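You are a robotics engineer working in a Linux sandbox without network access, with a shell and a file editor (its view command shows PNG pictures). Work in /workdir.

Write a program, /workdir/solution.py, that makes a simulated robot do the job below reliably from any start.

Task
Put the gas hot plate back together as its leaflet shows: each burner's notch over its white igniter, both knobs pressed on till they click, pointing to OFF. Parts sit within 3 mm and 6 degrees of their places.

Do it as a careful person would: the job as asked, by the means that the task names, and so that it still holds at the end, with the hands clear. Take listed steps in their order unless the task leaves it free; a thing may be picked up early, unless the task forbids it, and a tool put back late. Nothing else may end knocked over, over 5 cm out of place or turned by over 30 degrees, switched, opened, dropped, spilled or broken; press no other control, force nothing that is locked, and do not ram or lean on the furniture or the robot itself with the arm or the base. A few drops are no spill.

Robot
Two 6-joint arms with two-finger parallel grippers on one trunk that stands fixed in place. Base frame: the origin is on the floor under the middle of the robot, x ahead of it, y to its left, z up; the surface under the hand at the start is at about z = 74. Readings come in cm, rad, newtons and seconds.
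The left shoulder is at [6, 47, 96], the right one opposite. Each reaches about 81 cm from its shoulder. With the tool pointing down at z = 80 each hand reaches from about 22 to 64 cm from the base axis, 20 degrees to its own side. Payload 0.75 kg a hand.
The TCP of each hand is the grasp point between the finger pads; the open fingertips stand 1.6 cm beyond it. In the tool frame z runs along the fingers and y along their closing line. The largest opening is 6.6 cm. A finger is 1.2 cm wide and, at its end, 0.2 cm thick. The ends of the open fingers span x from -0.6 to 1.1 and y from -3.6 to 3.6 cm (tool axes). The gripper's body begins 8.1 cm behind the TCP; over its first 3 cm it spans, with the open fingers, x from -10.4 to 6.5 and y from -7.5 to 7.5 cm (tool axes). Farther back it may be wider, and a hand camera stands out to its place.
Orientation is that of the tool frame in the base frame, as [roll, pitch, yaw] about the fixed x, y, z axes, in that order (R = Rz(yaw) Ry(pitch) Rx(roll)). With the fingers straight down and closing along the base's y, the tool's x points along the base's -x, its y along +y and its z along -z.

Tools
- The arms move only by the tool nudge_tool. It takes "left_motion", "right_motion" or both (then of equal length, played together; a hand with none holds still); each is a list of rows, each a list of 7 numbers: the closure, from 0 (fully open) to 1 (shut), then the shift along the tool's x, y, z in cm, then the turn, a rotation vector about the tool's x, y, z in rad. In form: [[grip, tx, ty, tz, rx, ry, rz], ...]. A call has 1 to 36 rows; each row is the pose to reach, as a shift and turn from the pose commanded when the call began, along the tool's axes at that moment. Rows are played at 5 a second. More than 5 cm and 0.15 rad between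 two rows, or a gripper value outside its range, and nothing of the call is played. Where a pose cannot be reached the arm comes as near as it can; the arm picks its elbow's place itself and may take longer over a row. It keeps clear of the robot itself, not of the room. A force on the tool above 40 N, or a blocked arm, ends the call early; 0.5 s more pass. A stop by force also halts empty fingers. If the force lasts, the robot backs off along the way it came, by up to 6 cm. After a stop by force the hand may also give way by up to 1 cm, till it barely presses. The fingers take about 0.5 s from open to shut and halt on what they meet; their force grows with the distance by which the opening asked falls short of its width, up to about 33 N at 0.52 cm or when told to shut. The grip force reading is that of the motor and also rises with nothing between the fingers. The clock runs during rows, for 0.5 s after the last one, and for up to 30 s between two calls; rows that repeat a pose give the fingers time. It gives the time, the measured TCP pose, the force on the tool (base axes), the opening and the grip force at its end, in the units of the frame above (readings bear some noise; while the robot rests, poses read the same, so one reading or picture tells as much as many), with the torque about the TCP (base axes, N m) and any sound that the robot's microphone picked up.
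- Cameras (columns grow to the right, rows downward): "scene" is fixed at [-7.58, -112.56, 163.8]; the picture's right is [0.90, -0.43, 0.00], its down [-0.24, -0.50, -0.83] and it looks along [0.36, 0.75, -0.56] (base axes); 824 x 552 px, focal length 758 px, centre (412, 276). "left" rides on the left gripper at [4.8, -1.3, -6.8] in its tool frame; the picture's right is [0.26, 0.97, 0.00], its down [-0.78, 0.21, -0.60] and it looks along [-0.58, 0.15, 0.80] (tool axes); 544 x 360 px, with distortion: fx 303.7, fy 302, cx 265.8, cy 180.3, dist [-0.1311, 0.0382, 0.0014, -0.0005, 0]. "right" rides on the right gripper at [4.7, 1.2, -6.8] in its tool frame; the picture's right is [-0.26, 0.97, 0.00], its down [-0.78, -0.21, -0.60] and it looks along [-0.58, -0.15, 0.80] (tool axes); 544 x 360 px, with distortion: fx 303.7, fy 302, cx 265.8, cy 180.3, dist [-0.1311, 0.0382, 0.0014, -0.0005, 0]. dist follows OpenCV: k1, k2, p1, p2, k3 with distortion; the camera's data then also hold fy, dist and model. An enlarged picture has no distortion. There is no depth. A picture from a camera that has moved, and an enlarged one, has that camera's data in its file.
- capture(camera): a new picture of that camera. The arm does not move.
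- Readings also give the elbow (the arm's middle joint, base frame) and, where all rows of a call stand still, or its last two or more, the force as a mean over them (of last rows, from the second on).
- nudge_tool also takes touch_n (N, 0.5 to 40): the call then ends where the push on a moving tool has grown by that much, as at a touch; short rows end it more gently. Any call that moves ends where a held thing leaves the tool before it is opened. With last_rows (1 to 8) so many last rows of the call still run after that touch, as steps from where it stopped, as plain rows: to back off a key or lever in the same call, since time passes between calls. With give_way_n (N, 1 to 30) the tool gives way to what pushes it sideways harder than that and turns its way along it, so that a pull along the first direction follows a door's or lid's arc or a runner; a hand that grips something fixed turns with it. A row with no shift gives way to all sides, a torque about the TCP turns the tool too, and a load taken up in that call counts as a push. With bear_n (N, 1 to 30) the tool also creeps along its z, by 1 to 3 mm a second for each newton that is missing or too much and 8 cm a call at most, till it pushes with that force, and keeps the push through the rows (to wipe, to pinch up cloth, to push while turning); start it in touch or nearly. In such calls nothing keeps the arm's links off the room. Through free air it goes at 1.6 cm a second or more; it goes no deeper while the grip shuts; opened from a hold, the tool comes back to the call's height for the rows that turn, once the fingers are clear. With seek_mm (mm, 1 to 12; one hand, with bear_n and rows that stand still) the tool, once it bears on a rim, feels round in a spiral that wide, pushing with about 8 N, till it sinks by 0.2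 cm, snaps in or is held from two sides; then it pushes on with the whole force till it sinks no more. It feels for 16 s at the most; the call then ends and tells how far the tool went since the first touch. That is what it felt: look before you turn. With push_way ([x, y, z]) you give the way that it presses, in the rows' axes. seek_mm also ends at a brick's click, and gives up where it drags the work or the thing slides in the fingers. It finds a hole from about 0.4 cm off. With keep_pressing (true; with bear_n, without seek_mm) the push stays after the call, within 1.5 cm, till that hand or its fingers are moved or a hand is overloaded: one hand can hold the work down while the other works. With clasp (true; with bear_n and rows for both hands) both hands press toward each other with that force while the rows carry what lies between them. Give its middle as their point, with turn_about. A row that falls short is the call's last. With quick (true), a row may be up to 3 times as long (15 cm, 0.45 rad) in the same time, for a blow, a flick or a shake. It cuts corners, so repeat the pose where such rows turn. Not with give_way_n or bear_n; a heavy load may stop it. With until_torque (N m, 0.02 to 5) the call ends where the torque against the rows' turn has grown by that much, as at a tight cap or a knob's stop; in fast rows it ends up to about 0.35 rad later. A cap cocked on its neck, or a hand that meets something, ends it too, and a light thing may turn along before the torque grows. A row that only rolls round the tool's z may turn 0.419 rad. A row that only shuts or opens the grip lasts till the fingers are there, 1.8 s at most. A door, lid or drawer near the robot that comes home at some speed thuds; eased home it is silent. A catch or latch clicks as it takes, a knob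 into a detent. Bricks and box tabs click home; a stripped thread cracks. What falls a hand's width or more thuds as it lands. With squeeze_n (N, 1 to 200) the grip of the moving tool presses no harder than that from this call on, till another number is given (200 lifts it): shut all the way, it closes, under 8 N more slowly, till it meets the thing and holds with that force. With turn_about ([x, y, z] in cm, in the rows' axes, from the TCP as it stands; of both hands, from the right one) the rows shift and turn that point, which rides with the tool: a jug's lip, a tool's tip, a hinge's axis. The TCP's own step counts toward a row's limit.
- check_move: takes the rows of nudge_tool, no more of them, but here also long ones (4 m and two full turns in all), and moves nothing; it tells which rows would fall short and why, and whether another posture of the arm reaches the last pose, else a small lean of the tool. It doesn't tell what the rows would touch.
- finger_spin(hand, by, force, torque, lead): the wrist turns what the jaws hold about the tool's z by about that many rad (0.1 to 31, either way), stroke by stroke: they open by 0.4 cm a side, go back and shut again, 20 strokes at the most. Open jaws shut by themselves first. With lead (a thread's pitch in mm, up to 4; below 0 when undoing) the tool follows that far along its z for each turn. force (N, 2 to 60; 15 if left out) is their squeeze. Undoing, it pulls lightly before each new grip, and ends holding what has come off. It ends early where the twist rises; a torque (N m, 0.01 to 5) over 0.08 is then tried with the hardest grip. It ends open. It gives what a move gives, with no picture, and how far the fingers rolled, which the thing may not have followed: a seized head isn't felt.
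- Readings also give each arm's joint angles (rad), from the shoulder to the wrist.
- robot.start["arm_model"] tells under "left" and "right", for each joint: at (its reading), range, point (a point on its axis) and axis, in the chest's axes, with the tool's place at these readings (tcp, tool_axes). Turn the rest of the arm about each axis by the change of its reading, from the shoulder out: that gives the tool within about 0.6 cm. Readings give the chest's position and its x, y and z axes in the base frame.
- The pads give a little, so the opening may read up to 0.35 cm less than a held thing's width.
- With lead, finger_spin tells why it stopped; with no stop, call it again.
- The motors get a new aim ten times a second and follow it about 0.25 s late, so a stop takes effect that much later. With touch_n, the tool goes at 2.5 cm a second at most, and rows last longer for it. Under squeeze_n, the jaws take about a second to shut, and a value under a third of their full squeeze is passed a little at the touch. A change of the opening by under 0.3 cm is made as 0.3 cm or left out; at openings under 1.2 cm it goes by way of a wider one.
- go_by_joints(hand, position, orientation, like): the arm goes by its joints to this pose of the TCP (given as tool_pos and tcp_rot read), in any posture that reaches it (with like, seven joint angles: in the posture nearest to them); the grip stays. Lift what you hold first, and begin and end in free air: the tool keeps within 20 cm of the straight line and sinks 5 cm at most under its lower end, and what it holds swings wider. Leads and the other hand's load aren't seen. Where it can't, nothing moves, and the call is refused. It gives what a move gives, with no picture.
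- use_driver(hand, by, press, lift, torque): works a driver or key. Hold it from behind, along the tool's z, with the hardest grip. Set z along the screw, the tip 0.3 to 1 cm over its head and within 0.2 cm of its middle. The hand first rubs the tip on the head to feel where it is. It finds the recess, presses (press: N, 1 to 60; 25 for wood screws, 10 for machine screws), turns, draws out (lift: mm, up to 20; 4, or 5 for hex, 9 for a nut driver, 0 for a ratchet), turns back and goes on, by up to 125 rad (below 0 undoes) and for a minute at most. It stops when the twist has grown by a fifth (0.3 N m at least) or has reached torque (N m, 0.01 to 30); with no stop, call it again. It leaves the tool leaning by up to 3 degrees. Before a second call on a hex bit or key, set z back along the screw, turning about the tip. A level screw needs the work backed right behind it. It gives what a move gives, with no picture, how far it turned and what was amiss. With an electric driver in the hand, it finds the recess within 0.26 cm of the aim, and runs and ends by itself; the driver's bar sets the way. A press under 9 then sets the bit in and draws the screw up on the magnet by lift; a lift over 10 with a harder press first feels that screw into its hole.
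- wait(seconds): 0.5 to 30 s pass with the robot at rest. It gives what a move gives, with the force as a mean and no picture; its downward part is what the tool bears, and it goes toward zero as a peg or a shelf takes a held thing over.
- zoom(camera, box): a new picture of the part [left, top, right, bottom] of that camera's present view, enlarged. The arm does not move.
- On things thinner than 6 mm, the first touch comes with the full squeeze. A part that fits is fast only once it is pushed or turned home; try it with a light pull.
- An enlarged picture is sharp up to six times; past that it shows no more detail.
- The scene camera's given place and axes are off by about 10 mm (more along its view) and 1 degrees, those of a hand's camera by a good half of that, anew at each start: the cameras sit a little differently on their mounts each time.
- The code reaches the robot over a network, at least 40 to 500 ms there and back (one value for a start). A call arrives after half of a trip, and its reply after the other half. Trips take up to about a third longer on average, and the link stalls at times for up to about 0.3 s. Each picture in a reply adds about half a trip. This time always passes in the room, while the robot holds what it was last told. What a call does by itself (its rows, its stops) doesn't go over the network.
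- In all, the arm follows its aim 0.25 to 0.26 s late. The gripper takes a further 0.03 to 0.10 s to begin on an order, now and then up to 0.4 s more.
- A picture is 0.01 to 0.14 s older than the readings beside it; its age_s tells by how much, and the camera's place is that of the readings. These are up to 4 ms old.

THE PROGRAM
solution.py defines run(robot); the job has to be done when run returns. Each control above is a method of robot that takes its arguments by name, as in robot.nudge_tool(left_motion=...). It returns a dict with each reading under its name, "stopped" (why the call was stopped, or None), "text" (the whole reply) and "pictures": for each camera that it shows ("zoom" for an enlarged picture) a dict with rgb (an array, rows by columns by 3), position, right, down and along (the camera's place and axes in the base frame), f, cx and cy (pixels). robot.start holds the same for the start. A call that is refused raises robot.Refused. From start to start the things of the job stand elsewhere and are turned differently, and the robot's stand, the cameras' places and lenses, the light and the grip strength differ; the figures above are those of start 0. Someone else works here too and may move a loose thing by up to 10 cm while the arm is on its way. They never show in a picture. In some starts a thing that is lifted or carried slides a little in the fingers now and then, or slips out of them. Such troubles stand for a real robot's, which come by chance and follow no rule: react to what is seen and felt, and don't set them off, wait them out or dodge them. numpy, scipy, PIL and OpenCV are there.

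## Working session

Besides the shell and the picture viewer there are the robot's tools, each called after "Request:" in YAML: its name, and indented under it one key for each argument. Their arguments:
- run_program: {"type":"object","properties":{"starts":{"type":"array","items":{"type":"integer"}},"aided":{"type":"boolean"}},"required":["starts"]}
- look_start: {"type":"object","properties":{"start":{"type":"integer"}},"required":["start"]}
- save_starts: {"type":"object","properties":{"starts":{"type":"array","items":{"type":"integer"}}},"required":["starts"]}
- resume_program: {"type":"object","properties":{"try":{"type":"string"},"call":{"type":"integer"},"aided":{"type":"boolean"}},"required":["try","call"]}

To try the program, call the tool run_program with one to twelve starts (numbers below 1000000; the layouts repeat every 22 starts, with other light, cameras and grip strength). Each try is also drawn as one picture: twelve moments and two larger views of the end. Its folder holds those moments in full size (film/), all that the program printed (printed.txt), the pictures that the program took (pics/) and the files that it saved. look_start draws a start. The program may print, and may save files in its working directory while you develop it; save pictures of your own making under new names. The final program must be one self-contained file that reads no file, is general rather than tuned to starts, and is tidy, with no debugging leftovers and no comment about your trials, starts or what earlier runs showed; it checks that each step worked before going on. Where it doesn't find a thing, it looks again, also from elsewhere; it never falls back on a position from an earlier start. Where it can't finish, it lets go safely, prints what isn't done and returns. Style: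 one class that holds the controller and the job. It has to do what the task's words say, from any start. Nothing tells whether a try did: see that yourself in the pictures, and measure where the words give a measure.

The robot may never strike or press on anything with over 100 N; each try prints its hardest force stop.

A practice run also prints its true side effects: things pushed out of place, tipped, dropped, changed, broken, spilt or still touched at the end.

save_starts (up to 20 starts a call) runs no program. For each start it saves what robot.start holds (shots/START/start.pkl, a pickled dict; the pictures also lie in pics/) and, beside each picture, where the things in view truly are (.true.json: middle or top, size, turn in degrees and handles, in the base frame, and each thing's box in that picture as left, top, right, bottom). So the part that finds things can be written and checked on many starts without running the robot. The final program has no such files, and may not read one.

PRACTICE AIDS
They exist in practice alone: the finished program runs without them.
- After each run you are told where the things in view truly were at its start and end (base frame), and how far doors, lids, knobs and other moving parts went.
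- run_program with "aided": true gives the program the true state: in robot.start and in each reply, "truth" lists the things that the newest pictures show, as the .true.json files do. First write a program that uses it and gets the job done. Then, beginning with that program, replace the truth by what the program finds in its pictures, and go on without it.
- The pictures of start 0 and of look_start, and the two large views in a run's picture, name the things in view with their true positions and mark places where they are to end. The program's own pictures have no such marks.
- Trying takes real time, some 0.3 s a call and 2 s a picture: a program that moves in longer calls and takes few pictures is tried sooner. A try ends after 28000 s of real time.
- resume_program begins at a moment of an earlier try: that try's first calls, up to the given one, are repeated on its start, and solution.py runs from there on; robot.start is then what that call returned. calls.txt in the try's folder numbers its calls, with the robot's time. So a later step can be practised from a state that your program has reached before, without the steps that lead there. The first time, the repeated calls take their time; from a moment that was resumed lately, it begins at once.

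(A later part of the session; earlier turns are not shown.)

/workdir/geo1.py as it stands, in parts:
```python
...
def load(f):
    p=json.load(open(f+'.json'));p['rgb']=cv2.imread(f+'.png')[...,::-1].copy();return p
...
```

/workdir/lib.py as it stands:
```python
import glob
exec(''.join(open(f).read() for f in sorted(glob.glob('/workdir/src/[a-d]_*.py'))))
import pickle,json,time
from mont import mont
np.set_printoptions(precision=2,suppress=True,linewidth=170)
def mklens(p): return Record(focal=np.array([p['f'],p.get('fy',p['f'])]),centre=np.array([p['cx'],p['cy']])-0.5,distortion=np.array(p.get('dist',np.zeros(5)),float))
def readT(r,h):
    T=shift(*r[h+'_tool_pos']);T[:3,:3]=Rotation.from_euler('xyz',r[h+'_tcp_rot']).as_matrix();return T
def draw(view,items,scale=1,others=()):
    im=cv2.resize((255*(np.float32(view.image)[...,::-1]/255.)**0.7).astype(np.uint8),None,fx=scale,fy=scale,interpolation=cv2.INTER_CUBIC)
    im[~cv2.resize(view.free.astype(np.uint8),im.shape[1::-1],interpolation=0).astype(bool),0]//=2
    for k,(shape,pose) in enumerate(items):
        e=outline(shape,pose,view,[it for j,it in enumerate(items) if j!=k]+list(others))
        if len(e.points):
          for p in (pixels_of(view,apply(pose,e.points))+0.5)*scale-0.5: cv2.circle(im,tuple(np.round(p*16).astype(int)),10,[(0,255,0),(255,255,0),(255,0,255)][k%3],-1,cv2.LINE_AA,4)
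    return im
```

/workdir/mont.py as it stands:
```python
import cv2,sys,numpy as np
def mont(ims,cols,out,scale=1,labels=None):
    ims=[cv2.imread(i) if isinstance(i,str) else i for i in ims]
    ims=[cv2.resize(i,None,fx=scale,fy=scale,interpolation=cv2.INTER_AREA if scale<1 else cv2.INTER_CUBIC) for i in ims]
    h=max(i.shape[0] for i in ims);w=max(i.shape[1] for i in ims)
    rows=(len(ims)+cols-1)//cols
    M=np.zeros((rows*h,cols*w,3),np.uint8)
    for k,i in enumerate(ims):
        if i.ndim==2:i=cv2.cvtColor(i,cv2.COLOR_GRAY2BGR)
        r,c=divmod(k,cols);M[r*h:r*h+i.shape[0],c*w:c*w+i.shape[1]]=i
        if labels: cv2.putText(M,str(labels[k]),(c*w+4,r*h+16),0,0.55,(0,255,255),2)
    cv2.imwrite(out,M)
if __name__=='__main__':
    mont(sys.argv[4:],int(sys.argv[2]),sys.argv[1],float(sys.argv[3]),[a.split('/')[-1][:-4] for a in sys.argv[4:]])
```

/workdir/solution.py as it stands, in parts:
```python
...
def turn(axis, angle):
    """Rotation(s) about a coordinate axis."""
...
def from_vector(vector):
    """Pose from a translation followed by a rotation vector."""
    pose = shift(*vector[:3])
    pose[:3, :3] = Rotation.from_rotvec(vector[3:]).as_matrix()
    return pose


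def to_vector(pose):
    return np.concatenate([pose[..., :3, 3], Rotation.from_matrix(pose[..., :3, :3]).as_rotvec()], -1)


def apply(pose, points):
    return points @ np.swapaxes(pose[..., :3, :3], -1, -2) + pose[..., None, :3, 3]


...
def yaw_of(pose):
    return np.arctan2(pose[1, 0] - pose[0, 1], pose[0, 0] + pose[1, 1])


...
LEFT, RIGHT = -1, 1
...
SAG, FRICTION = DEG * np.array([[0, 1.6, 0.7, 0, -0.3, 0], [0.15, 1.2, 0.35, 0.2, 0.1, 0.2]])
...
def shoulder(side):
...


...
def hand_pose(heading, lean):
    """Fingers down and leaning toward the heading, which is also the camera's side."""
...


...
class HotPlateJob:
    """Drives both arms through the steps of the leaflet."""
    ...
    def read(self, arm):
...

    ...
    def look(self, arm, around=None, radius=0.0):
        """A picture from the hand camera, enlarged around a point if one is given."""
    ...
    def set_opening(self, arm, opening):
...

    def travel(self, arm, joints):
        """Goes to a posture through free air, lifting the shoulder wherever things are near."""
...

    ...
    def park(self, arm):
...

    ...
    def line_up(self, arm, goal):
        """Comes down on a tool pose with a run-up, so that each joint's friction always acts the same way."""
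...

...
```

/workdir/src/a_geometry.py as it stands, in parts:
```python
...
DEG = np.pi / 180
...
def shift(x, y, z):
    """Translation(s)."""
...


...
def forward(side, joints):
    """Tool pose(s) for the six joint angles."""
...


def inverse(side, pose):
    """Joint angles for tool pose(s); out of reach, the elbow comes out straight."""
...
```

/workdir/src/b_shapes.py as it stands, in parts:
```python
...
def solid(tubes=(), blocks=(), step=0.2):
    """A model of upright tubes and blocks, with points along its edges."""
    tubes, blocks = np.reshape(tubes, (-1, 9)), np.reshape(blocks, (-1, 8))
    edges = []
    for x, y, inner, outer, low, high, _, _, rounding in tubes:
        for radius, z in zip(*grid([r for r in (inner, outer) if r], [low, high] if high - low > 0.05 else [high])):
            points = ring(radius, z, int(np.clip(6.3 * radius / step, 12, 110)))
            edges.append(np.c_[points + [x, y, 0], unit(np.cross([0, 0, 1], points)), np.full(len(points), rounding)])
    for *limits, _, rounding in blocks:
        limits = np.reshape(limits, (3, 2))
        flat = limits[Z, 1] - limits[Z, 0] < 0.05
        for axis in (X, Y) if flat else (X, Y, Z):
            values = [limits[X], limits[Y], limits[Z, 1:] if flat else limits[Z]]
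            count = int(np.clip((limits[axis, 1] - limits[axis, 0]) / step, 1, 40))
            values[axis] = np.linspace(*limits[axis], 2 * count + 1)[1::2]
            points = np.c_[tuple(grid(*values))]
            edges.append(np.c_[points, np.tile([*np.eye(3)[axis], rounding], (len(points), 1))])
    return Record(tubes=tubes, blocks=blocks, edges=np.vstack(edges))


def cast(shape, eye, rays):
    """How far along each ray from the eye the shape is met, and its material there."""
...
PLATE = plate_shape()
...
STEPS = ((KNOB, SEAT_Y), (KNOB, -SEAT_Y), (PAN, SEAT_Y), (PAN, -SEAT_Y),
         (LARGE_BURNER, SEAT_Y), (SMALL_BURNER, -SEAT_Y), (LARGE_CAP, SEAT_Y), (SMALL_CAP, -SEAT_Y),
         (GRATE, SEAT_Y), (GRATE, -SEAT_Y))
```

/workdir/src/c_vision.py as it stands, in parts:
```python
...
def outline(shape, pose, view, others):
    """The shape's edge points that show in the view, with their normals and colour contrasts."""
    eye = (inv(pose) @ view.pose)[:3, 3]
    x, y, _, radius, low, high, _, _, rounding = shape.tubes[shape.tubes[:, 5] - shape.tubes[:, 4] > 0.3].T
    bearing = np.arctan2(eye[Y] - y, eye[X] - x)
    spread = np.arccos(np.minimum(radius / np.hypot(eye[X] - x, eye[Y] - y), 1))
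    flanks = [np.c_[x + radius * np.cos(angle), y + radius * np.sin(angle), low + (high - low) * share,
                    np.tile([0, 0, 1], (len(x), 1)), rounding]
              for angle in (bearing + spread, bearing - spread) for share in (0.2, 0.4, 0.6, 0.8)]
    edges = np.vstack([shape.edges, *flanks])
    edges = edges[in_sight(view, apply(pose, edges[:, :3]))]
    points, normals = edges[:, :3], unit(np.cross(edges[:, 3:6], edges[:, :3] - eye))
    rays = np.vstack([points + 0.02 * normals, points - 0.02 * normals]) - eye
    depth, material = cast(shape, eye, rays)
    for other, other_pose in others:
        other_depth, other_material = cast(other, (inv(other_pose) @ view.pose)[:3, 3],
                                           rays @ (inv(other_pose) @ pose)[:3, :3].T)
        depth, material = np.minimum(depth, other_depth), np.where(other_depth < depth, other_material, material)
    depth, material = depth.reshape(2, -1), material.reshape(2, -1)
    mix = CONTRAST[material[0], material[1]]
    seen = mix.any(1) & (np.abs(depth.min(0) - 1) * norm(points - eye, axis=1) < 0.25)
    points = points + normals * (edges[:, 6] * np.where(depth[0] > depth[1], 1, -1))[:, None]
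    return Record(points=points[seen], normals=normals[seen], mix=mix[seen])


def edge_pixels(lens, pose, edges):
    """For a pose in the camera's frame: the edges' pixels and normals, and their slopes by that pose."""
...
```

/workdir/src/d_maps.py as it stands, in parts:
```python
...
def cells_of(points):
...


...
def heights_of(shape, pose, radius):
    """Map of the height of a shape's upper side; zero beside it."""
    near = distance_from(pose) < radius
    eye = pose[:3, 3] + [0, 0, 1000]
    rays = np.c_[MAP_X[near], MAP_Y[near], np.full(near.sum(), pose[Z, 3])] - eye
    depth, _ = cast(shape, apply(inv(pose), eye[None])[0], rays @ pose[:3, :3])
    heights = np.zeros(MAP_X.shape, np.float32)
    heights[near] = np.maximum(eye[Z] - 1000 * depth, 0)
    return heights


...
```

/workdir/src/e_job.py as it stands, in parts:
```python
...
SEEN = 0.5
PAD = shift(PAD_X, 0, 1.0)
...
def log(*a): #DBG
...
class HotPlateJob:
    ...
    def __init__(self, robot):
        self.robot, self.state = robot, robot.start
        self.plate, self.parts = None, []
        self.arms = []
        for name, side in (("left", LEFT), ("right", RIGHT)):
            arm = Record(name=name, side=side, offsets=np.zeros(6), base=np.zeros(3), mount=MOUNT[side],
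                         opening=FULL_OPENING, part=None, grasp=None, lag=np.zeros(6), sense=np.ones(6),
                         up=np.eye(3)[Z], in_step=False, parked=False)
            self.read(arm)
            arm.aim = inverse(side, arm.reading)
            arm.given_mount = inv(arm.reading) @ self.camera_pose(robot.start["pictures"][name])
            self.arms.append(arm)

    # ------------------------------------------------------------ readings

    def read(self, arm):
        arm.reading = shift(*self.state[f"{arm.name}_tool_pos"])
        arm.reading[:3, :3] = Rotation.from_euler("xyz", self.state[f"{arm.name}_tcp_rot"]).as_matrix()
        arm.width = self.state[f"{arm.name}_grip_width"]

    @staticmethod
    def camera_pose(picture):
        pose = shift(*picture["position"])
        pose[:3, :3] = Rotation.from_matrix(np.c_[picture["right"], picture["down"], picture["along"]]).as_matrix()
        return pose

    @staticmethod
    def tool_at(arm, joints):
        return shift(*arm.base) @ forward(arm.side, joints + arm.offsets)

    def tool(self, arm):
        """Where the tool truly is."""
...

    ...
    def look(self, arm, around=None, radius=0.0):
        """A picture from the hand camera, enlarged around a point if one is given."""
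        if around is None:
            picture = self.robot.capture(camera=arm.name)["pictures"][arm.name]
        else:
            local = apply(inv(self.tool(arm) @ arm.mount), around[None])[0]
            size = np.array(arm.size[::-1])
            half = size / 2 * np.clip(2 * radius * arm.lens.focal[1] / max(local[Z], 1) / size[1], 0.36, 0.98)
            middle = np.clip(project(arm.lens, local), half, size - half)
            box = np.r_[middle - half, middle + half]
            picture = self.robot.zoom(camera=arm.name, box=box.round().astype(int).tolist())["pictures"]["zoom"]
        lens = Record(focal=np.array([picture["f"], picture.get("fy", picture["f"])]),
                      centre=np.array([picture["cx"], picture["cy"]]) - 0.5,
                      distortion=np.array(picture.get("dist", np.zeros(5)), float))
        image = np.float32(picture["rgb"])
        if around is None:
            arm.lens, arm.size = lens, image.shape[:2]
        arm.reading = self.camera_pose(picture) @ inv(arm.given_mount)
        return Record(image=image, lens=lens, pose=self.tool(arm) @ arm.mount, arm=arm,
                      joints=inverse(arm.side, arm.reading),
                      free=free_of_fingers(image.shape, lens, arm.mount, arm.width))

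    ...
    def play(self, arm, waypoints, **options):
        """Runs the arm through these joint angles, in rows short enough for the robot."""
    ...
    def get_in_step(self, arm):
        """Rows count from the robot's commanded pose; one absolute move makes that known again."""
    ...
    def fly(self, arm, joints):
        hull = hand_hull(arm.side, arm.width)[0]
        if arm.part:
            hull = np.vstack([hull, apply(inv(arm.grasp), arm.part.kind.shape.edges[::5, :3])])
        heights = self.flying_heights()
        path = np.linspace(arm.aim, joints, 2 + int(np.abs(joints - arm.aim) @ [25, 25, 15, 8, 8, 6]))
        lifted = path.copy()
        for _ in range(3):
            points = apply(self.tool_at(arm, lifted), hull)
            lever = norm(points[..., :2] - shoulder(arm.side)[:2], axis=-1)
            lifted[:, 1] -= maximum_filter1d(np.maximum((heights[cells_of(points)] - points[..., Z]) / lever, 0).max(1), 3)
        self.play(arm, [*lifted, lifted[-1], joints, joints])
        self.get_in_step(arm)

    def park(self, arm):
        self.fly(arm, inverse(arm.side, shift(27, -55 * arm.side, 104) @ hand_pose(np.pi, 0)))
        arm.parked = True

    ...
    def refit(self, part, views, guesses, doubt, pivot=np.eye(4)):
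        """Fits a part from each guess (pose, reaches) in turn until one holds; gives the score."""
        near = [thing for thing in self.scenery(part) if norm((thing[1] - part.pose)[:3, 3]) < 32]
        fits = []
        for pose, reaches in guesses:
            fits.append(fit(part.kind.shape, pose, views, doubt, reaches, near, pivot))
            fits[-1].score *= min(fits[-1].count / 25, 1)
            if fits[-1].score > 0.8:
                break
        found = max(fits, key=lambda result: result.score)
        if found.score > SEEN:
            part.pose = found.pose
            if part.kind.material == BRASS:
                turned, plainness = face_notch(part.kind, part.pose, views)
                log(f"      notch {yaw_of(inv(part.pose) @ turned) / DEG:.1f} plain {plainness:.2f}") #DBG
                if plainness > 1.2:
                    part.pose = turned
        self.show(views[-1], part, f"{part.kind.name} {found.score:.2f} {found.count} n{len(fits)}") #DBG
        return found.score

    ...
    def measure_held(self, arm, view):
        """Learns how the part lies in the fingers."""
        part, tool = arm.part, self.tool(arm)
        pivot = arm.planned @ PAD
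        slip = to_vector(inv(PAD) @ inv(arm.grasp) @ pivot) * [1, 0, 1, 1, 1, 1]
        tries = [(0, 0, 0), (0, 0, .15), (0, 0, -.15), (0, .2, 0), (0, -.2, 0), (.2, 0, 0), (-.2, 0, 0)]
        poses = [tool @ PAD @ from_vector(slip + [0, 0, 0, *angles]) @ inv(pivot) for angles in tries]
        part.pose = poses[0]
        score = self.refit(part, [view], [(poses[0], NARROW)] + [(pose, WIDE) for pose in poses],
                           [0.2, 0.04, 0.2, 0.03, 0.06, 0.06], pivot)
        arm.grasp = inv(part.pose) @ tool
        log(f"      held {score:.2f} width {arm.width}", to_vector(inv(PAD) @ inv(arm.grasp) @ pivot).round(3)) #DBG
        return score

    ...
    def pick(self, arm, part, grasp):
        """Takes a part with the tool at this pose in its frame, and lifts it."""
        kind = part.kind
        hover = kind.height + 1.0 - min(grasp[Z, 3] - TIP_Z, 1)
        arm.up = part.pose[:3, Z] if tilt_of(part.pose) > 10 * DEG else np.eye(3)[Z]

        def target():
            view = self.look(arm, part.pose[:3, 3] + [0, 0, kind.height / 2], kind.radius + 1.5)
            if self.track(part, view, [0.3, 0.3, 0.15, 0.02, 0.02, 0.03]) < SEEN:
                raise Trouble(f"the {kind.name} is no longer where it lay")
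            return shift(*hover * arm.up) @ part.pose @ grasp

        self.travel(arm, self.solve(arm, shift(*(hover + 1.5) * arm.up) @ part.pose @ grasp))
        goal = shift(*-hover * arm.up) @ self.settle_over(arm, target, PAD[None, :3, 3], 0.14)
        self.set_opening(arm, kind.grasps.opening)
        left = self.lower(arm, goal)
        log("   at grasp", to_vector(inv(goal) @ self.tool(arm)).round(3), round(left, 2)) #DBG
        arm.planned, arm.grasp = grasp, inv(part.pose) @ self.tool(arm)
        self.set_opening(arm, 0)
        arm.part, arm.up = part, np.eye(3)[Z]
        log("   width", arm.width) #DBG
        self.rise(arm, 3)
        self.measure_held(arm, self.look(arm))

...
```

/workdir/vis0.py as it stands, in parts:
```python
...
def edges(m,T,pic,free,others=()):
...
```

View /workdir/v/a.png

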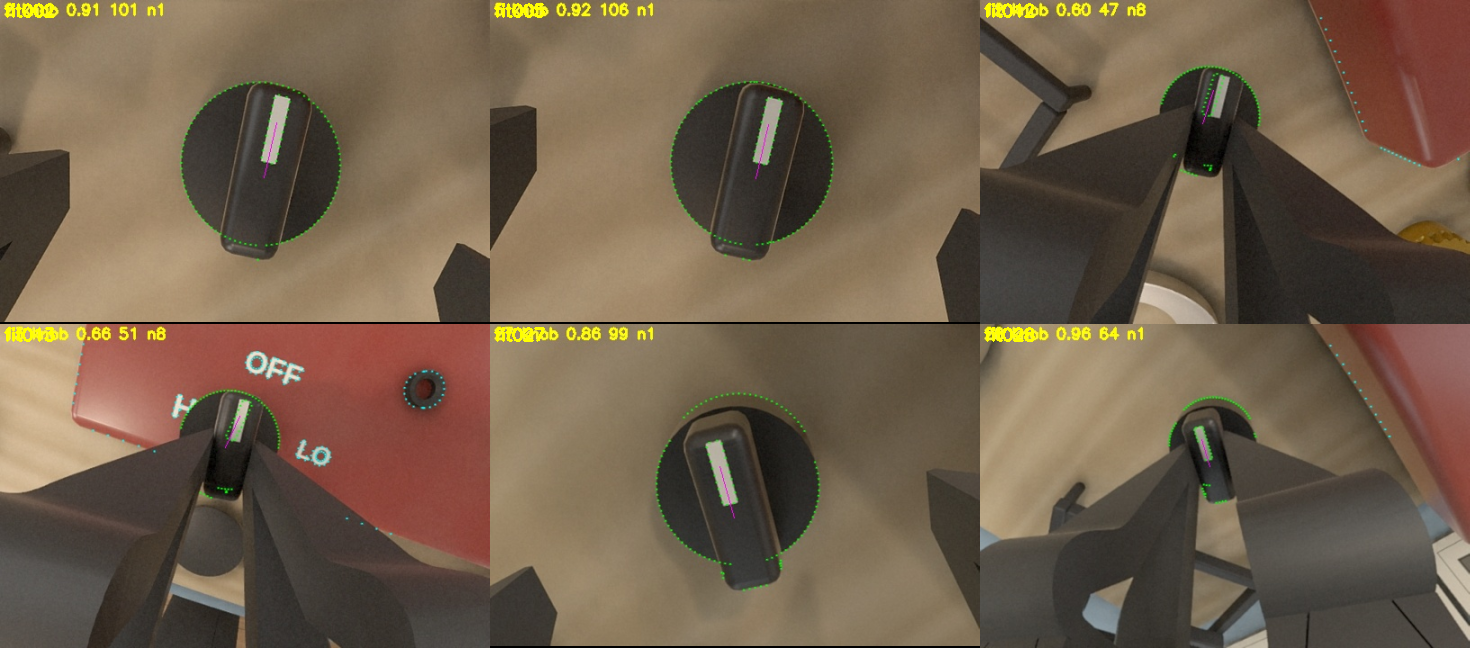

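```bash
cd /workdir && grep "fit[0-9]" runs/019_start18/log.txt | sed -n '2,6p' | cut -c1-120;  grep -v "plate view" runs/019_start18/log.txt | awk '/== drip pan 9.5/,/== grate 9.5/' | grep -v "fit[0-9]\|  plate\|lower " | sed 's/ err .*//' | awk '{$1=$1};1' | cut -c1-100 | paste -sd'|' | fold -w 4000;  awk '/== grate -9.5/,0' runs/019_start18/log.txt | cut -c1-120
```

```text
      [fit2] knob 0.91 101 n1 [50.03 17.7  75.34] tilt 0.1 yaw -44.5
      [fit3] knob 0.93 102 n1 [50.02 17.71 75.34] tilt 0.2 yaw -44.3
      [fit4] knob 0.92 106 n1 [50.03 17.72 75.33] tilt 0.2 yaw -44.2
      [fit5] knob 0.92 106 n1 [50.   17.69 75.35] tilt 0.3 yaw -44.2
      [fit6] knob 0.92 105 n1 [50.   17.7  75.35] tilt 0.3 yaw -44.2
== drip pan 9.5|settle 0 miss 0.17|settle 1 miss 0.01|at grasp [ 0.093 0.082 0.089 -0.006 0.004 0.001] -0.03|width 0.1|held 0.68 width 0.1 [-0.155 0.022 -0.279 -0.018 0.007 0.036]|held 0.84 width 0.1 [ 0.079 0.033 -0.335 -0.013 -0.008 0.074]|held 0.78 width 0.1 [ 0.297 0.036 -0.383 -0.017 -0.011 0.11 ]|settle 0 miss 0.43|held 0.64 width 0.1 [ 0.299 0.009 -0.42 -0.022 -0.007 0.11 ]|settle 1 miss 0.37|held 0.66 width 0.1 [ 0.49 0.024 -0.409 -0.029 -0.013 0.142]|settle 2 miss 0.44|held 0.66 width 0.1 [ 0.686 0.038 -0.413 -0.036 -0.019 0.176]|settle 3 miss 0.29|held 0.63 width 0.1 [ 0.695 0.02 -0.444 -0.036 -0.017 0.178]|settle 4 miss 0.32|held 0.64 width 0.1 [ 0.512 -0.007 -0.477 -0.028 -0.009 0.147]|settle 5 miss 0.27|held 0.66 width 0.1 [ 0.699 0.033 -0.448 -0.034 -0.019 0.177]|settle 6 miss 0.31|held 0.65 width 0.1 [ 0.709 0.021 -0.476 -0.033 -0.018 0.179]|settle 7 miss 0.43|held 0.65 width 0.1 [ 0.717 0.016 -0.495 -0.032 -0.017 0.18 ]|settle 8 miss 0.29|held 0.66 width 0.1 [ 0.721 0.012 -0.508 -0.032 -0.016 0.181]|settle 9 miss 0.29|== drip pan -9.5|settle 0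 miss 0.33|settle 1 miss 0.08|at grasp [ 0.015 0.11 0.013 -0.001 -0. 0.002] 0.02|width 0.21|held 1.00 width 0.21 [ 0.045 0.012 0.021 -0.012 -0.003 -0.049]|held 0.95 width 0.21 [ 0.051 0.004 0.049 -0.013 -0.017 -0.059]|held 0.96 width 0.21 [ 0.047 -0.017 -0.016 -0.013 0.001 -0.047]|settle 0 miss 0.13|held 0.94 width 0.21 [ 0.053 -0.018 -0.067 -0.011 0.008 -0.042]|settle 1 miss 0.11|held 0.98 width 0.2 [ 0.061 -0.016 -0.103 -0.008 0.009 -0.04 ]|settle 2 miss 0.11|held 0.92 width 0.21 [ 0.068 -0.013 -0.128 -0.005 0.01 -0.04 ]|settle 3 miss 0.13|held 0.98 width 0.2 [ 0.075 -0.015 -0.155 -0.003 0.009 -0.04 ]|settle 4 miss 0.07|TRUE hover ([57.8, -16.5, 84.2], 36.0, 1) [0.05 0.05 2.86]|TRUE lowered ([57.9, -16.5, 81.6], 35.0, 0) ["right joints allow a turn about the tool's z of: [1.57|TRUE end ([57.9, -16.5, 81.5], 35.0, 0)|== large burner 9.5|notch -3.5 plain 2.02|== small burner -9.5|notch 13.5 plain 1.85|notch -5.0 plain 2.15|notch 0.0 plain 2.14|settle 0 miss 0.32|notch 0.0 plain 2.11|settle 1 miss 0.18|notch 2.0 plain 2.08|settle 2 miss 0.22|notch 0.0 plain 2.22|settle 3 miss 0.06|at grasp [-0.014 0.042 0.038 0. -0. -0.003] -0.04|width 4.32|notch 1.5 plain 2.40|held 0.60 width 4.32 [ 0.06 0.031 0.025 0.01 -0.033 -0.027]|notch 0.5 plain 2.36|held 0.55 width 4.32 [ 0.032 0.016 0.111 0.02 -0.059 -0.021]|notch -1.0 plain 2.16|held 0.58 width 4.32 [ 0.018 0.015 0.149 0.015 -0.061 0.003]|settle 0 miss 0.15|notch -0.0 plain 2.15|held 0.56 width 4.32 [ 0.01 0.016 0.157 0.016 -0.061 0.005]|settle 1 miss 0.09|notch 0.5 plain 2.02|held 0.57 width 4.32 [ 0.014 0.019 0.153 0.021 -0.061 -0.002]|settle 2 miss 0.09|notch -0.5 plain 2.22|held 0.56 width 4.32 [ 0.01 0.019 0.156 0.018 -0.06 0.008]|settle 3 miss 0.15|notch 6.5 plain 2.15|held 0.56 width 4.32 [ 0.027 0.017 0.086 0.076 -0.05 0.066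]|settle 4 miss 0.27|notch -6.0 plain 1.98|held 0.59 width 4.32 [ 0.019 0.022 0.133 0.02 -0.056 -0.004]|settle 5 miss 0.17|notch -0.5 plain 2.17|held 0.59 width 4.32 [ 0.012 0.019 0.154 0.017 -0.061 0.007]|settle 6 miss 0.18|notch -0.0 plain 2.15|held 0.54 width 4.32 [ 0.008 0.016 0.163 0.017 -0.064 0.006]|settle 7 miss 0.13|TRUE hover ([57.8, -16.5, 84.6], -91.0, 0) [-0.04 0.1 2.11]|TRUE lowered ([57.8, -16.6, 82.5], -91.0, 0) ["right joints allow a turn about the tool's z of: [4.7|notch -0.5 plain 1.69|TRUE end ([57.8, -16.6, 82.4], -91.0, 0)|== large cap 9.5|== small cap -9.5|settle 0 miss 0.27|settle 1 miss 0.14|at grasp [-0.159 -0.019 0.051 0.005 -0.002 0.002] -0.1|width 4.45|held 0.96 width 4.45 [ 0.295 0.014 -0.034 -0.003 -0.005 0.003]|held 0.97 width 4.45 [ 0.288 0.016 -0.027 -0.004 0.001 0.004]|held 0.97 width 4.45 [ 0.286 0.017 -0.027 -0.002 0.001 0.008]|settle 0 miss 0.07|held 0.97 width 4.45 [ 0.287 0.017 -0.026 -0.002 -0. 0.01 ]|settle 1 miss 0.15|held 0.99 width 4.45 [ 0.287 0.016 -0.025 -0.002 -0.001 0.012]|settle 2 miss 0.14|held 0.97 width 4.45 [ 0.286 0.017 -0.024 -0.002 -0. 0.014]|set
tle 3 miss 0.13|held 0.97 width 4.45 [ 0.287 0.017 -0.026 -0.002 0. 0.015]|settle 4 miss 0.13|held 0.97 width 4.45 [ 0.286 0.017 -0.023 -0.002 -0. 0.017]|settle 5 miss 0.21|held 0.97 width 4.45 [ 0.285 0.018 -0.025 -0.002 0.001 0.019]|settle 6 miss 0.15|held 0.97 width 4.45 [ 0.286 0.017 -0.025 -0.003 0. 0.02 ]|settle 7 miss 0.16|held 0.97 width 4.45 [ 0.285 0.017 -0.025 -0.003 0.001 0.022]|settle 8 miss 0.09|TRUE hover ([57.8, -16.6, 84.6], -118.0, 0) [-0.08 -0.01 1.03]|TRUE lowered ([57.9, -16.5, 83.4], -118.0, 0) ["right joints allow a turn about the tool's z of: [5.|TRUE end ([57.9, -16.5, 83.4], -118.0, 0)|== grate 9.5
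== grate -9.5
      [fit102] grate 0.94 645 n1 [ 58.36 -45.38  75.36] tilt 0.1 yaw -161.4
      [fit103] grate 0.97 74 n1 [ 58.38 -45.39  75.37] tilt 0.2 yaw -161.4
      [fit104] grate 0.93 111 n1 [ 58.39 -45.39  75.38] tilt 0.2 yaw -161.4
      settle 0 miss 0.23 err [ 0.08 -0.11  0.79 -0.07 -0.51  0.28]
      [fit105] grate 0.97 96 n1 [ 58.37 -45.39  75.32] tilt 0.2 yaw -161.4
      settle 1 miss 0.20 err [ 0.07  0.27 -0.53 -0.15  0.32  0.19]
      [fit106] grate 0.96 102 n1 [ 58.37 -45.4   75.29] tilt 0.4 yaw -161.4
      settle 2 miss 0.06 err [-0.07 -0.15  0.05  0.01  0.18  0.09]
      lower 0.32 [-0.05  0.15  0.27] [-0.4, -0.9, 4.3]
      lower 0.04 [0.   0.13 0.07] [2.4, -0.6, 4.8]
      lower -0.16 [-0.01  0.14 -0.17] [2.4, -0.4, 4.5]
   at grasp [ 0.096  0.04   0.19  -0.001  0.003  0.004] -0.17
   width 0.77
      [fit107] grate 0.95 40 n1 [ 58.01 -45.55  77.32] tilt 1.9 yaw -161.6
      held 0.95 width 0.77 [-0.135  0.009 -0.136  0.015  0.004  0.002]
```

```bash
cd /workdir && head -40 runs/019_start18/calls.txt | tail -12 | cut -c1-120; ls runs/019_start18/pics | head -8; python - <<'E'
from lib import *
rec=pickle.load(open('runs/019_start18/rec.pkl','rb'))
calls=[l for l in open('runs/019_start18/calls.txt')]
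print(len(rec), sum('nudge' in l for l in calls))
fs=sorted(glob.glob('runs/019_start18/pics/*left.json'))+sorted(glob.glob('runs/019_start18/pics/*zoom.json'))
print(json.load(open(fs[3])))
print(json.load(open(fs[-1])))
E
```

```text
29 122.0 s capture
30 127.7 s nudge_tool
31 133.3 s nudge_tool
32 133.5 s capture
33 139.2 s nudge_tool
34 143.8 s nudge_tool
35 144.0 s capture
36 149.7 s nudge_tool
37 150.9 s nudge_tool
38 151.1 s capture
39 156.8 s nudge_tool
40 160.4 s nudge_tool
000_left.json
000_left.png
000_right.json
000_right.png
000_scene.json
000_scene.png
022_left.json
022_left.png
337 337
{'position': [44.73, 7.88, 108.25], 'right': [-0.3065, -0.9414, 0.1409], 'down': [-0.9508, 0.3097, 0.0002], 'along': [-0.0439, -0.134, -0.99], 'f': 303.7, 'cx': 265.8, 'cy': 180.3, 'fy': 302.0, 'dist': [-0.1311, 0.0382, 0.0014, -0.0005, 0], 'model': 'radial', 'age_s': 0.041}
{'position': [53.18, -46.15, 90.24], 'right': [0.9962, 0.0508, -0.0713], 'down': [0.0767, -0.899, 0.4313], 'along': [-0.0422, -0.4351, -0.8994], 'f': 272.3, 'cx': 260.3, 'cy': 184.1, 'age_s': 0.026}
```

```bash
cd /workdir && cat > e4.py <<'E'
from lib import *
import os,sys
R=sys.argv[1]
rec=pickle.load(open(R+'/rec.pkl','rb'))
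calls=[l.split() for l in open(R+'/calls.txt') if l[0].isdigit()]
st=pickle.load(open('shots/%s/start.pkl'%R.split('start')[1],'rb'))
def cam(p):
    T=shift(*p['position']);T[:3,:3]=Rotation.from_matrix(np.c_[p['right'],p['down'],p['along']]).as_matrix();return T
gm={s:inv(readT(st,h))@cam(st['pictures'][h]) for s,h in((-1,'left'),(1,'right'))}
k=-1;n=0
for i,c in enumerate(calls):
    if c[3]=='nudge_tool':k+=1
    elif c[3] in('capture','zoom') and calls[i-1][3]=='nudge_tool':
        f=[f for f in glob.glob(R+'/pics/%03d_*.json'%int(c[0])) if 'true' not in f and 'scene' not in f]
        if not f: continue
        side,aim,q,F,M,ins=rec[k]
        T=cam(json.load(open(f[0])))@inv(gm[side])
        n+=1
        if int(sys.argv[2])<n<int(sys.argv[3]):print(c[0],c[3],side,round(float(c[1])-float(calls[i-1][1]),1),(T-forward(side,q))[:3,3],(inverse(side,T)-q)/DEG,(q-aim)/DEG)
E
python e4.py runs/019_start18 14 40
```

```text
158 zoom 1 0.3 [-7.36 34.23  4.47] [  36.84   10.5   -26.22  -12.13   -7.04 -210.29] [-0.14  0.34 -0.07 -0.2   0.07  0.47]
160 zoom 1 0.4 [-7.05 34.34  4.78] [  37.18   11.06  -27.85  -13.49   -5.71 -208.8 ] [-0.13  0.08  0.41 -0.21 -0.22  0.32]
169 capture 1 0.2 [-0.03 19.    1.03] [ 15.15  15.09 -27.36  -6.45  -7.01 -24.66] [-0.19  2.39  0.47  0.05 -0.32 -0.  ]
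171 capture 1 0.2 [-0.42 18.41 -0.28] [ 14.76  16.15 -26.51  -6.01  -6.6  -25.04] [-0.17  0.21  0.1  -0.04 -0.07  0.09]
173 capture 1 0.3 [-0.48 18.58 -0.12] [ 14.74  16.11 -26.92  -5.28  -6.31 -25.  ] [-0.17  0.23  0.23 -0.09 -0.1  -0.11]
212 zoom -1 0.2 [ -1.19 -51.05  -2.97] [ 42.74  44.77 -75.93  -4.73  17.88  -2.49] [-0.13  0.37  0.55  0.13  0.19  0.05]
215 zoom -1 0.3 [  6.07 -40.47   5.57] [  24.24   30.5   -70.71   -2.34   12.44 -191.17] [-0.18  0.2   0.48  0.05  0.18 -0.33]
217 zoom -1 0.2 [  5.51 -40.11   6.11] [  23.81   29.76  -70.4    -1.32   14.23 -191.72] [-0.17  0.06  0.18  0.13 -0.1   0.02]
219 zoom -1 0.3 [  5.63 -40.14   6.6 ] [  23.97   29.18  -70.36   -1.87   14.35 -191.81] [-0.28  0.04  0.27  0.37 -0.24 -0.05]
225 capture -1 0.2 [  5.71 -40.16   6.04] [  23.81   29.64  -70.25   -1.51   13.34 -191.4 ] [ 0.12  2.79  0.96 -0.16 -0.62  0.1 ]
262 zoom 1 0.3 [-2.58 65.38 -7.36] [ 50.97  57.   -89.69  19.65  18.71 182.91] [-0.14  1.19 -0.02 -0.02  0.05  0.18]
265 zoom 1 0.2 [-1.5  62.11 -1.32] [ 40.46  46.19 -87.14  30.48  18.68  87.35] [-0.14  0.32  0.48  0.29 -0.1  -0.06]
278 capture 1 0.2 [ 2.77 28.04 -0.84] [ 29.15  37.6  -66.93 -38.17  27.82  96.39] [-0.38  0.4   0.91  0.14  0.42 -0.59]
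280 capture 1 0.2 [ 2.48 27.62 -0.78] [ 28.87  37.24 -67.21 -38.68  30.28  97.18] [-0.25  0.13  0.55 -0.04 -0.31 -0.15]
295 capture 1 0.2 [ 1.98 26.88  2.34] [ 28.13  34.59 -68.8  -37.91  34.6   93.22] [-0.12 -0.36 -0.1  -0.32  0.67  0.84]
314 zoom -1 0.2 [  2.36 -52.6   -5.01] [ 21.83  42.69 -68.81  12.74  15.53 243.46] [-0.26  0.4   0.55  0.02  0.1   0.02]
330 zoom 1 0.2 [19.44  4.7   5.49] [-29.09   6.52 -30.23  46.61  -9.4  116.7 ] [-0.12  0.16  0.1   0.04 -0.11  0.27]
332 zoom 1 0.4 [19.57  4.93  5.29] [-28.58   6.96 -30.97  45.09  -9.29 117.58] [-0.1   0.24 -0.09  0.15  0.03  0.16]
334 zoom 1 0.2 [19.51  5.04  5.21] [-28.2    7.1  -30.92  44.66  -9.49 118.06] [-0.36  0.23 -0.36  0.43  0.17 -0.26]
336 zoom 1 0.2 [19.56  4.92  5.5 ] [-28.52   6.67 -30.93  44.93  -9.28 117.22] [-0.2   0.2  -0.19  0.14  0.14  0.06]
365 capture 1 0.2 [-16.96  30.52   1.96] [ 18.27  23.46 -52.86  42.71  45.24 -63.  ] [-0.23  0.55 -0.09  0.33  0.24 -0.15]
380 zoom -1 0.2 [ -2.61 -29.51  -6.13] [  3.52  41.85 -68.45  32.38  -4.63 240.28] [-0.39  0.14  0.77  0.63 -0.01 -0.14]
399 zoom 1 0.2 [18.13  1.6   5.42] [-10.2   13.01 -32.51 -10.05   2.33 -33.48] [ 0.1   0.38  0.08  0.18 -0.09 -0.03]
401 zoom 1 0.2 [17.7   1.46  6.31] [-10.05  11.74 -32.34  -8.96   4.02 -36.17] [-0.25  0.36 -0.19  0.12  0.11 -0.36]
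412 capture 1 0.2 [ 0.56  0.91 -0.51] [  7.41   4.64  -3.35 -25.48   4.41  54.12] [ 0.25  0.44  0.78 -0.01  0.14  0.2 ]
```

```bash
cd /workdir && cat > x2.py <<'E'


def run(robot):
    np.set_printoptions(precision=2, suppress=True, linewidth=170)
    job = HotPlateJob(robot)
    for arm in job.arms: job.park(arm)
    for arm, p, hd, lean in ((job.arms[0], (50, 17.7, 90), -44, 19), (job.arms[1], (58, -16, 90), 30, 19)):
        G = shift(*p) @ hand_pose(hd * DEG, lean * DEG); q = inverse(arm.side, G)
        job.travel(arm, q)
        arm.sense = np.where(inverse(arm.side, shift(0, 0, -1) @ G) < q - 1e-4, -1, 1); arm.sense[[1, 2, 4]] = 1, 1, -1
        for k in range(3):
            job.line_up(arm, G)
            r0 = arm.reading.copy(); out = [(r0 - G)[:3, 3]]
            for j in range(2):
                job.look(arm); out.append((arm.reading - r0)[:3, 3])
            for w in (0.5, 2, 5):
                job.state = robot.wait(seconds=w); job.read(arm); out.append((arm.reading - r0)[:3, 3])
            job.look(arm); out.append((arm.reading - r0)[:3, 3]); out.append(to_vector(inv(r0) @ arm.reading)[3:] / DEG)
            print(*out)
E
cat src/*.py x2.py > solution.py
```

```text
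(no output)
```

Request:
run_program:
  starts: [18]

```text
start 18: the program ran to its end; ended at 188 s after 63 calls; force stops 0; side effects: none; picture: runs/020_start18/film.png
truly, at the start (base frame, cm): gas hot plate middle [56.0, -7.1, 79.1], turned -91.0 degrees; drip pan middle [39.8, 29.9, 75.9], turned 81.0 degrees; large burner middle [34.2, 10.8, 76.2], turned 164.0 degrees; large burner cap middle [37.8, 3.1, 75.8], turned -91.0 degrees; burner grate middle [58.0, 30.6, 77.3], turned 107.0 degrees; drip pan middle [36.6, -37.8, 75.9], turned 179.0 degrees; small burner middle [33.1, -26.1, 76.2], turned -139.0 degrees; small burner cap middle [39.3, -18.3, 75.8], turned 180.0 degrees; burner grate middle [58.5, -45.5, 77.3], turned -162.0 degrees; burner knob middle [50.2, 17.6, 76.5], turned -135.0 degrees; burner knob middle [52.8, -32.0, 76.5], turned 60.0 degrees; hot plate board middle [49.7, -7.0, 74.6], turned -91.0 degrees
truly, at the end (base frame, cm): gas hot plate middle [56.0, -7.1, 79.1], turned -91.0 degrees; drip pan middle [39.8, 29.9, 75.9], turned 81.0 degrees; large burner middle [34.2, 10.8, 76.2], turned 164.0 degrees; large burner cap middle [37.8, 3.1, 75.8], turned -91.0 degrees; burner grate middle [58.0, 30.6, 77.3], turned 107.0 degrees; drip pan middle [36.6, -37.8, 75.9], turned 179.0 degrees; small burner middle [33.1, -26.1, 76.2], turned -139.0 degrees; small burner cap middle [39.3, -18.3, 75.8], turned 180.0 degrees; burner grate middle [58.5, -45.5, 77.3], turned -162.0 degrees; burner knob middle [50.2, 17.6, 76.5], turned -135.0 degrees; burner knob middle [52.8, -32.0, 76.5], turned 60.0 degrees; hot plate board middle [49.7, -7.0, 74.6], turned -91.0 degrees; soap dispenser leaflet middle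 [81.9, -7.0, 87.3], turned -90.0 degrees; tealight warmer leaflet middle [81.9, -49.5, 87.3], turned -90.0 degrees
[ 0.09 -0.09  0.49] [ 0.13  0.24 -0.06] [ 0.12  0.24 -0.07] [-0.03 -0.03 -0.13] [-0.09 -0.03 -0.21] [-0.14 -0.02 -0.37] [-0.    0.25 -0.37] [ 0.03 -0.36  0.02]
[ 0.1  -0.08  0.35] [ 0.13  0.27 -0.06] [ 0.12  0.27 -0.07] [-0.04  0.   -0.12] [-0.06  0.01 -0.17] [-0.14 -0.01 -0.31] [-0.01  0.25 -0.32] [-0.03 -0.46  0.05]
[ 0.12 -0.06  0.28] [ 0.09  0.24 -0.08] [ 0.08  0.25 -0.08] [-0.05 -0.02 -0.1 ] [-0.07 -0.04 -0.15] [-0.13 -0.07 -0.22] [ 0.01  0.22 -0.26] [ 0.07 -0.47 -0.03]
[ 0.05 -1.01  2.16] [-0.13  0.07 -0.01] [-0.13  0.06 -0.03] [-0.04  0.   -0.1 ] [-0.07  0.04 -0.22] [-0.13  0.03 -0.36] [-0.26  0.12 -0.34] [ 0.11 -0.45 -0.03]
[ 0.12 -0.95  2.1 ] [-0.12  0.04 -0.01] [-0.12  0.05 -0.03] [-0.04 -0.01 -0.09] [-0.1   0.   -0.18] [-0.13  0.02 -0.34] [-0.26  0.07 -0.34] [ 0.2  -0.44 -0.12]
[ 0.18 -0.92  2.04] [-0.12  0.07 -0.03] [-0.13  0.06 -0.04] [ 0.    0.01 -0.07] [-0.03  0.03 -0.16] [-0.1   0.05 -0.27] [-0.21  0.12 -0.26] [ 0.22 -0.27 -0.05]
```

```bash
cd /workdir && cat > x2.py <<'E'


def run(robot):
    np.set_printoptions(precision=2, suppress=True, linewidth=170)
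    job = HotPlateJob(robot)
    arm = job.arms[0]
    def rep(tag):
        job.state = robot.wait(seconds=1); job.read(arm); r0 = arm.reading.copy(); job.look(arm)
        v = to_vector(inv(r0) @ arm.reading)
        q = np.delete(job.state["left_joint angles"], 2)
        w = to_vector(inv(r0) @ forward(LEFT, q))
        print(tag, "tool", v[:3], v[3:] / DEG, "base", r0[:3, :3] @ v[:3], "fk", w[:3], w[3:] / DEG)
    rep("start")
    for a in job.arms: job.park(a)
    for p, hd, lean in (((50, 17.7, 95), -44, 19), ((50, 17.7, 95), 60, 0), ((50, 17.7, 95), 170, 0), ((50, 17.7, 95), -130, 0), ((35, 35, 95), -44, 19)):
        job.travel(arm, inverse(LEFT, shift(*p) @ hand_pose(hd * DEG, lean * DEG)))
        rep(hd)
    job.set_opening(arm, 1); rep("shut")
E
cat src/*.py x2.py > solution.py
```

```text
(no output)
```

Request:
run_program:
  starts: [18]

```text
start 18: the program ran to its end; ended at 113 s after 37 calls; force stops 0; side effects: none; picture: runs/021_start18/film.png
truly, at the start (base frame, cm): gas hot plate middle [56.0, -7.1, 79.1], turned -91.0 degrees; drip pan middle [39.8, 29.9, 75.9], turned 81.0 degrees; large burner middle [34.2, 10.8, 76.2], turned 164.0 degrees; large burner cap middle [37.8, 3.1, 75.8], turned -91.0 degrees; burner grate middle [58.0, 30.6, 77.3], turned 107.0 degrees; drip pan middle [36.6, -37.8, 75.9], turned 179.0 degrees; small burner middle [33.1, -26.1, 76.2], turned -139.0 degrees; small burner cap middle [39.3, -18.3, 75.8], turned 180.0 degrees; burner grate middle [58.5, -45.5, 77.3], turned -162.0 degrees; burner knob middle [50.2, 17.6, 76.5], turned -135.0 degrees; burner knob middle [52.8, -32.0, 76.5], turned 60.0 degrees; hot plate board middle [49.7, -7.0, 74.6], turned -91.0 degrees
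truly, at the end (base frame, cm): gas hot plate middle [56.0, -7.1, 79.1], turned -91.0 degrees; drip pan middle [39.8, 29.9, 75.9], turned 81.0 degrees; large burner middle [34.2, 10.8, 76.2], turned 164.0 degrees; large burner cap middle [37.8, 3.1, 75.8], turned -91.0 degrees; burner grate middle [58.0, 30.6, 77.3], turned 107.0 degrees; drip pan middle [36.6, -37.8, 75.9], turned 179.0 degrees; small burner middle [33.1, -26.1, 76.2], turned -139.0 degrees; small burner cap middle [39.3, -18.3, 75.8], turned 180.0 degrees; burner grate middle [58.5, -45.5, 77.3], turned -162.0 degrees; burner knob middle [50.2, 17.6, 76.5], turned -135.0 degrees; burner knob middle [52.8, -32.0, 76.5], turned 60.0 degrees
start tool [-0.01  0.01  0.01] [ 0.02 -0.02  0.02] base [ 0.01  0.01 -0.01] fk [-0.01  0.    0.09] [-0.06  0.12  0.09]
-44 tool [-0.09 -0.29 -0.01] [ 0.08 -0.04 -0.04] base [ 0.14  0.27 -0.02] fk [ 0.03 -0.02  0.07] [ 0.01  0.01 -0.03]
60 tool [ 0.15 -0.25  0.01] [ 0.11  0.06 -0.06] base [-0.14  0.25 -0.  ] fk [-0.03  0.03  0.06] [0.05 0.06 0.02]
170 tool [ 0.04 -0.02  0.01] [-0.   -0.06 -0.07] base [-0.04 -0.01 -0.  ] fk [-0.03  0.03 -0.01] [ 0.03  0.01 -0.04]
-130 tool [-0.09 -0.06  0.03] [-0.02 -0.03 -0.02] base [ 0.1   0.03 -0.03] fk [-0.03 -0.01  0.09] [-0.08  0.13 -0.03]
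-44 tool [-0.08 -0.3  -0.04] [ 0.09 -0.04  0.03] base [0.15 0.28 0.01] fk [ 0.02 -0.01  0.05] [-0.05 -0.03  0.02]
shut tool [-0.11 -0.26 -0.05] [ 0.03  0.01 -0.01] base [0.1  0.27 0.01] fk [ 0.08 -0.02 -0.  ] [-0.07  0.15 -0.04]
```

```bash
cd /workdir && df -h . | tail -1 && python - <<'E'
p='src/b_shapes.py'; s=open(p).read()
s=s.replace('''    """A model of upright tubes and blocks, with points along its edges."""''','''    """A model of upright tubes and blocks, with points along its edges.

    Rounded pieces are kept as their sharp cores; the hull has them at full size.
    """''')
s=s.replace('''    return Record(tubes=tubes, blocks=blocks, edges=np.vstack(edges))''','''    hull = Record(tubes=tubes + tubes[:, -1:] * [0, 0, 0, 1, -1, 1, 0, 0, 0],
                  blocks=blocks + blocks[:, -1:] * [-1, 1, -1, 1, -1, 1, 0, 0])
    return Record(tubes=tubes, blocks=blocks, hull=hull, edges=np.vstack(edges))''')
open(p,'w').write(s)
p='src/c_vision.py'; s=open(p).read()
s=s.replace('''        other_depth, other_material = cast(other, (inv''','''        other_depth, other_material = cast(other.hull, (inv''')
s=s.replace('''    return Record(points=points[seen], normals=normals[seen], mix=mix[seen])''','''    rays = points[seen] - eye
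    seen[seen] = (1 - cast(shape.hull, eye, rays + 0.02 * normals[seen] * np.sign(depth[0] - depth[1])[seen, None])[0]
                  ) * norm(rays, axis=1) < 0.25 + 1.5 * edges[seen, 6]
    return Record(points=points[seen], normals=normals[seen], mix=mix[seen])''')
s=s.replace('''    points = points + normals * (edges[:, 6] * np.where(depth[0] > depth[1], 1, -1))[:, None]
    rays = points[seen] - eye
    seen[seen] = (1 - cast(shape.hull, eye, rays + 0.02 * normals[seen] * np.sign(depth[0] - depth[1])[seen, None])[0]
                  ) * norm(rays, axis=1) < 0.25 + 1.5 * edges[seen, 6]
''','''    outward = normals * np.where(depth[0] > depth[1], 1, -1)[:, None]
    points = points + outward * edges[:, 6:]
    rays = (points + 0.02 * outward - eye)[seen]
    seen[seen] = (1 - cast(shape.hull, eye, rays)[0]) * norm(rays, axis=1) < 0.25 + 1.5 * edges[seen, 6]
''')
open(p,'w').write(s)
p='src/d_maps.py'; s=open(p).read()
s=s.replace("depth, _ = cast(shape, apply","depth, _ = cast(shape.hull, apply")
open(p,'w').write(s)
p='src/e_job.py'; s=open(p).read()
s=s.replace('''            arm.given_mount = inv(arm.reading) @ self.camera_pose(robot.start["pictures"][name])
''','')
a=s.index("    @staticmethod\n    def camera_pose"); b=s.index("    @staticmethod\n    def tool_at")
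s=s[:a]+s[b:]
s=s.replace('''        arm.reading = self.camera_pose(picture) @ inv(arm.given_mount)
''','')
a=s.index("        path = np.linspace(arm.aim, joints, 2 + int("); b=s.index("    def park(")
s=s[:a]+'''        start = inverse(arm.side, arm.reading)
        path = np.linspace(start, joints, 2 + int(np.abs(joints - start) @ [25, 25, 15, 8, 8, 6]))
        for _ in range(3):
            points = apply(self.tool_at(arm, path), hull)
            lever = norm(points[..., :2] - shoulder(arm.side)[:2], axis=-1)
            lacking = np.maximum((heights[cells_of(points)] - points[..., Z]) / lever, 0).max(1)
            path[:, 1] -= maximum_filter1d(lacking, 7)
        path -= SAG + FRICTION * [0, 1, 1, 0, 0, 0]
        self.play(arm, [path[0], path[0], *path, path[-1], *[joints - SAG + FRICTION * [0, 1, 1, 0, 0, 0]] * 3])
        self.get_in_step(arm)

'''+s[b:]
s=s.replace('''        found = max(fits, key=lambda result: result.score)
        if found.score > SEEN:
            part.pose = found.pose
''','''        found = max(fits, key=lambda result: result.score)
        self.dump(part, views, doubt, pivot, near, found) #DBG
        if found.score > SEEN:
            spin = yaw_of(inv(found.pose) @ part.pose) if part.kind.turns > 4 else 0
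            part.pose = found.pose @ turn(Z, spin)
''')
s=s.replace('''        slip = to_vector(inv(PAD) @ inv(arm.grasp) @ pivot) * [1, 0, 1, 1, 1, 1]
''','')
s=s.replace("from_vector(slip + [0, 0, 0, *angles])","from_vector(arm.slip + [0, 0, 0, *angles])")
s=s.replace('''        log(f"      held {score:.2f} width {arm.width}", to_vector(inv(PAD) @ inv(arm.grasp) @ pivot).round(3)) #DBG
''','''        slip = to_vector(inv(PAD) @ inv(arm.grasp) @ pivot) * [1, 0, 1, 1, 1, 1]
        log(f"      held {score:.2f} width {arm.width}", to_vector(inv(PAD) @ inv(arm.grasp) @ pivot).round(3)) #DBG
        if norm((slip - arm.slip) * [1, 1, 1, 4, 4, 4]) > 0.3:
            arm.slip = slip
''')
s=s.replace('''        arm.planned, arm.grasp = grasp, inv(part.pose) @ self.tool(arm)
''','''        arm.planned = grasp
        arm.slip = to_vector(inv(self.tool(arm) @ PAD) @ goal @ PAD) * [1, 0, 1, 0, 1, 0]
''')
s=s.replace('''        arm.part, arm.up = part, np.eye(3)[Z]
''','''        arm.part, arm.grasp, arm.up = part, grasp, np.eye(3)[Z]
''')
s+='''
    def dump(self, part, views, doubt, pivot, near, found): #DBG
        import pickle #DBG
        vs = [dict(png=cv2.imencode(".png", np.uint8(v.image))[1], lens=v.lens, pose=v.pose, free=np.packbits(v.free), mount=v.arm.mount, width=v.arm.width) for v in views] #DBG
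        names = lambda shape: next((k.name for k, _ in STEPS if k.shape is shape), "plate") #DBG
        pickle.dump(dict(kind=part.kind.name, guess=part.pose, views=vs, doubt=doubt, pivot=pivot, near=[(names(a), b) for a, b in near], found=found), open(f"fit{getattr(self, 'shown', 0) + 1:03d}.pkl", "wb")) #DBG
'''
open(p,'w').write(s)
E
cat >> lib.py <<'E'
KINDS={k.name:k for k,_ in STEPS}
def load_fit(f):
    d=Record(**pickle.load(open(f,'rb'))); d.kind=KINDS[d.kind]
    d.near=[(PLATE if n=='plate' else KINDS[n].shape,p) for n,p in d.near]
    vs=[]
    for v in d.views:
        im=np.float32(cv2.imdecode(v['png'],1))
        vs.append(Record(image=im,lens=v['lens'],pose=v['pose'],mount=v['mount'],width=v['width'],free=np.unpackbits(v['free'])[:im.shape[0]*im.shape[1]].reshape(im.shape[:2]).astype(bool)))
    d.views=vs; return d
E
cat > lg.sh <<'E'
#!/bin/bash
# compact log: lg.sh run from to [exclude]
awk "/$2/,/$3/" runs/$1*/log.txt | grep -v "${4:-plate view}" | sed 's/ err \[.*//' | awk '{$1=$1};1' | cut -c1-${5:-110} | paste -sd'|'
E
chmod +x lg.sh; cat src/*.py x_common.py x1.py > solution.py; python -c "import solution"
```

```text
/dev/vda        252G  2.8G   79G   4% /
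```

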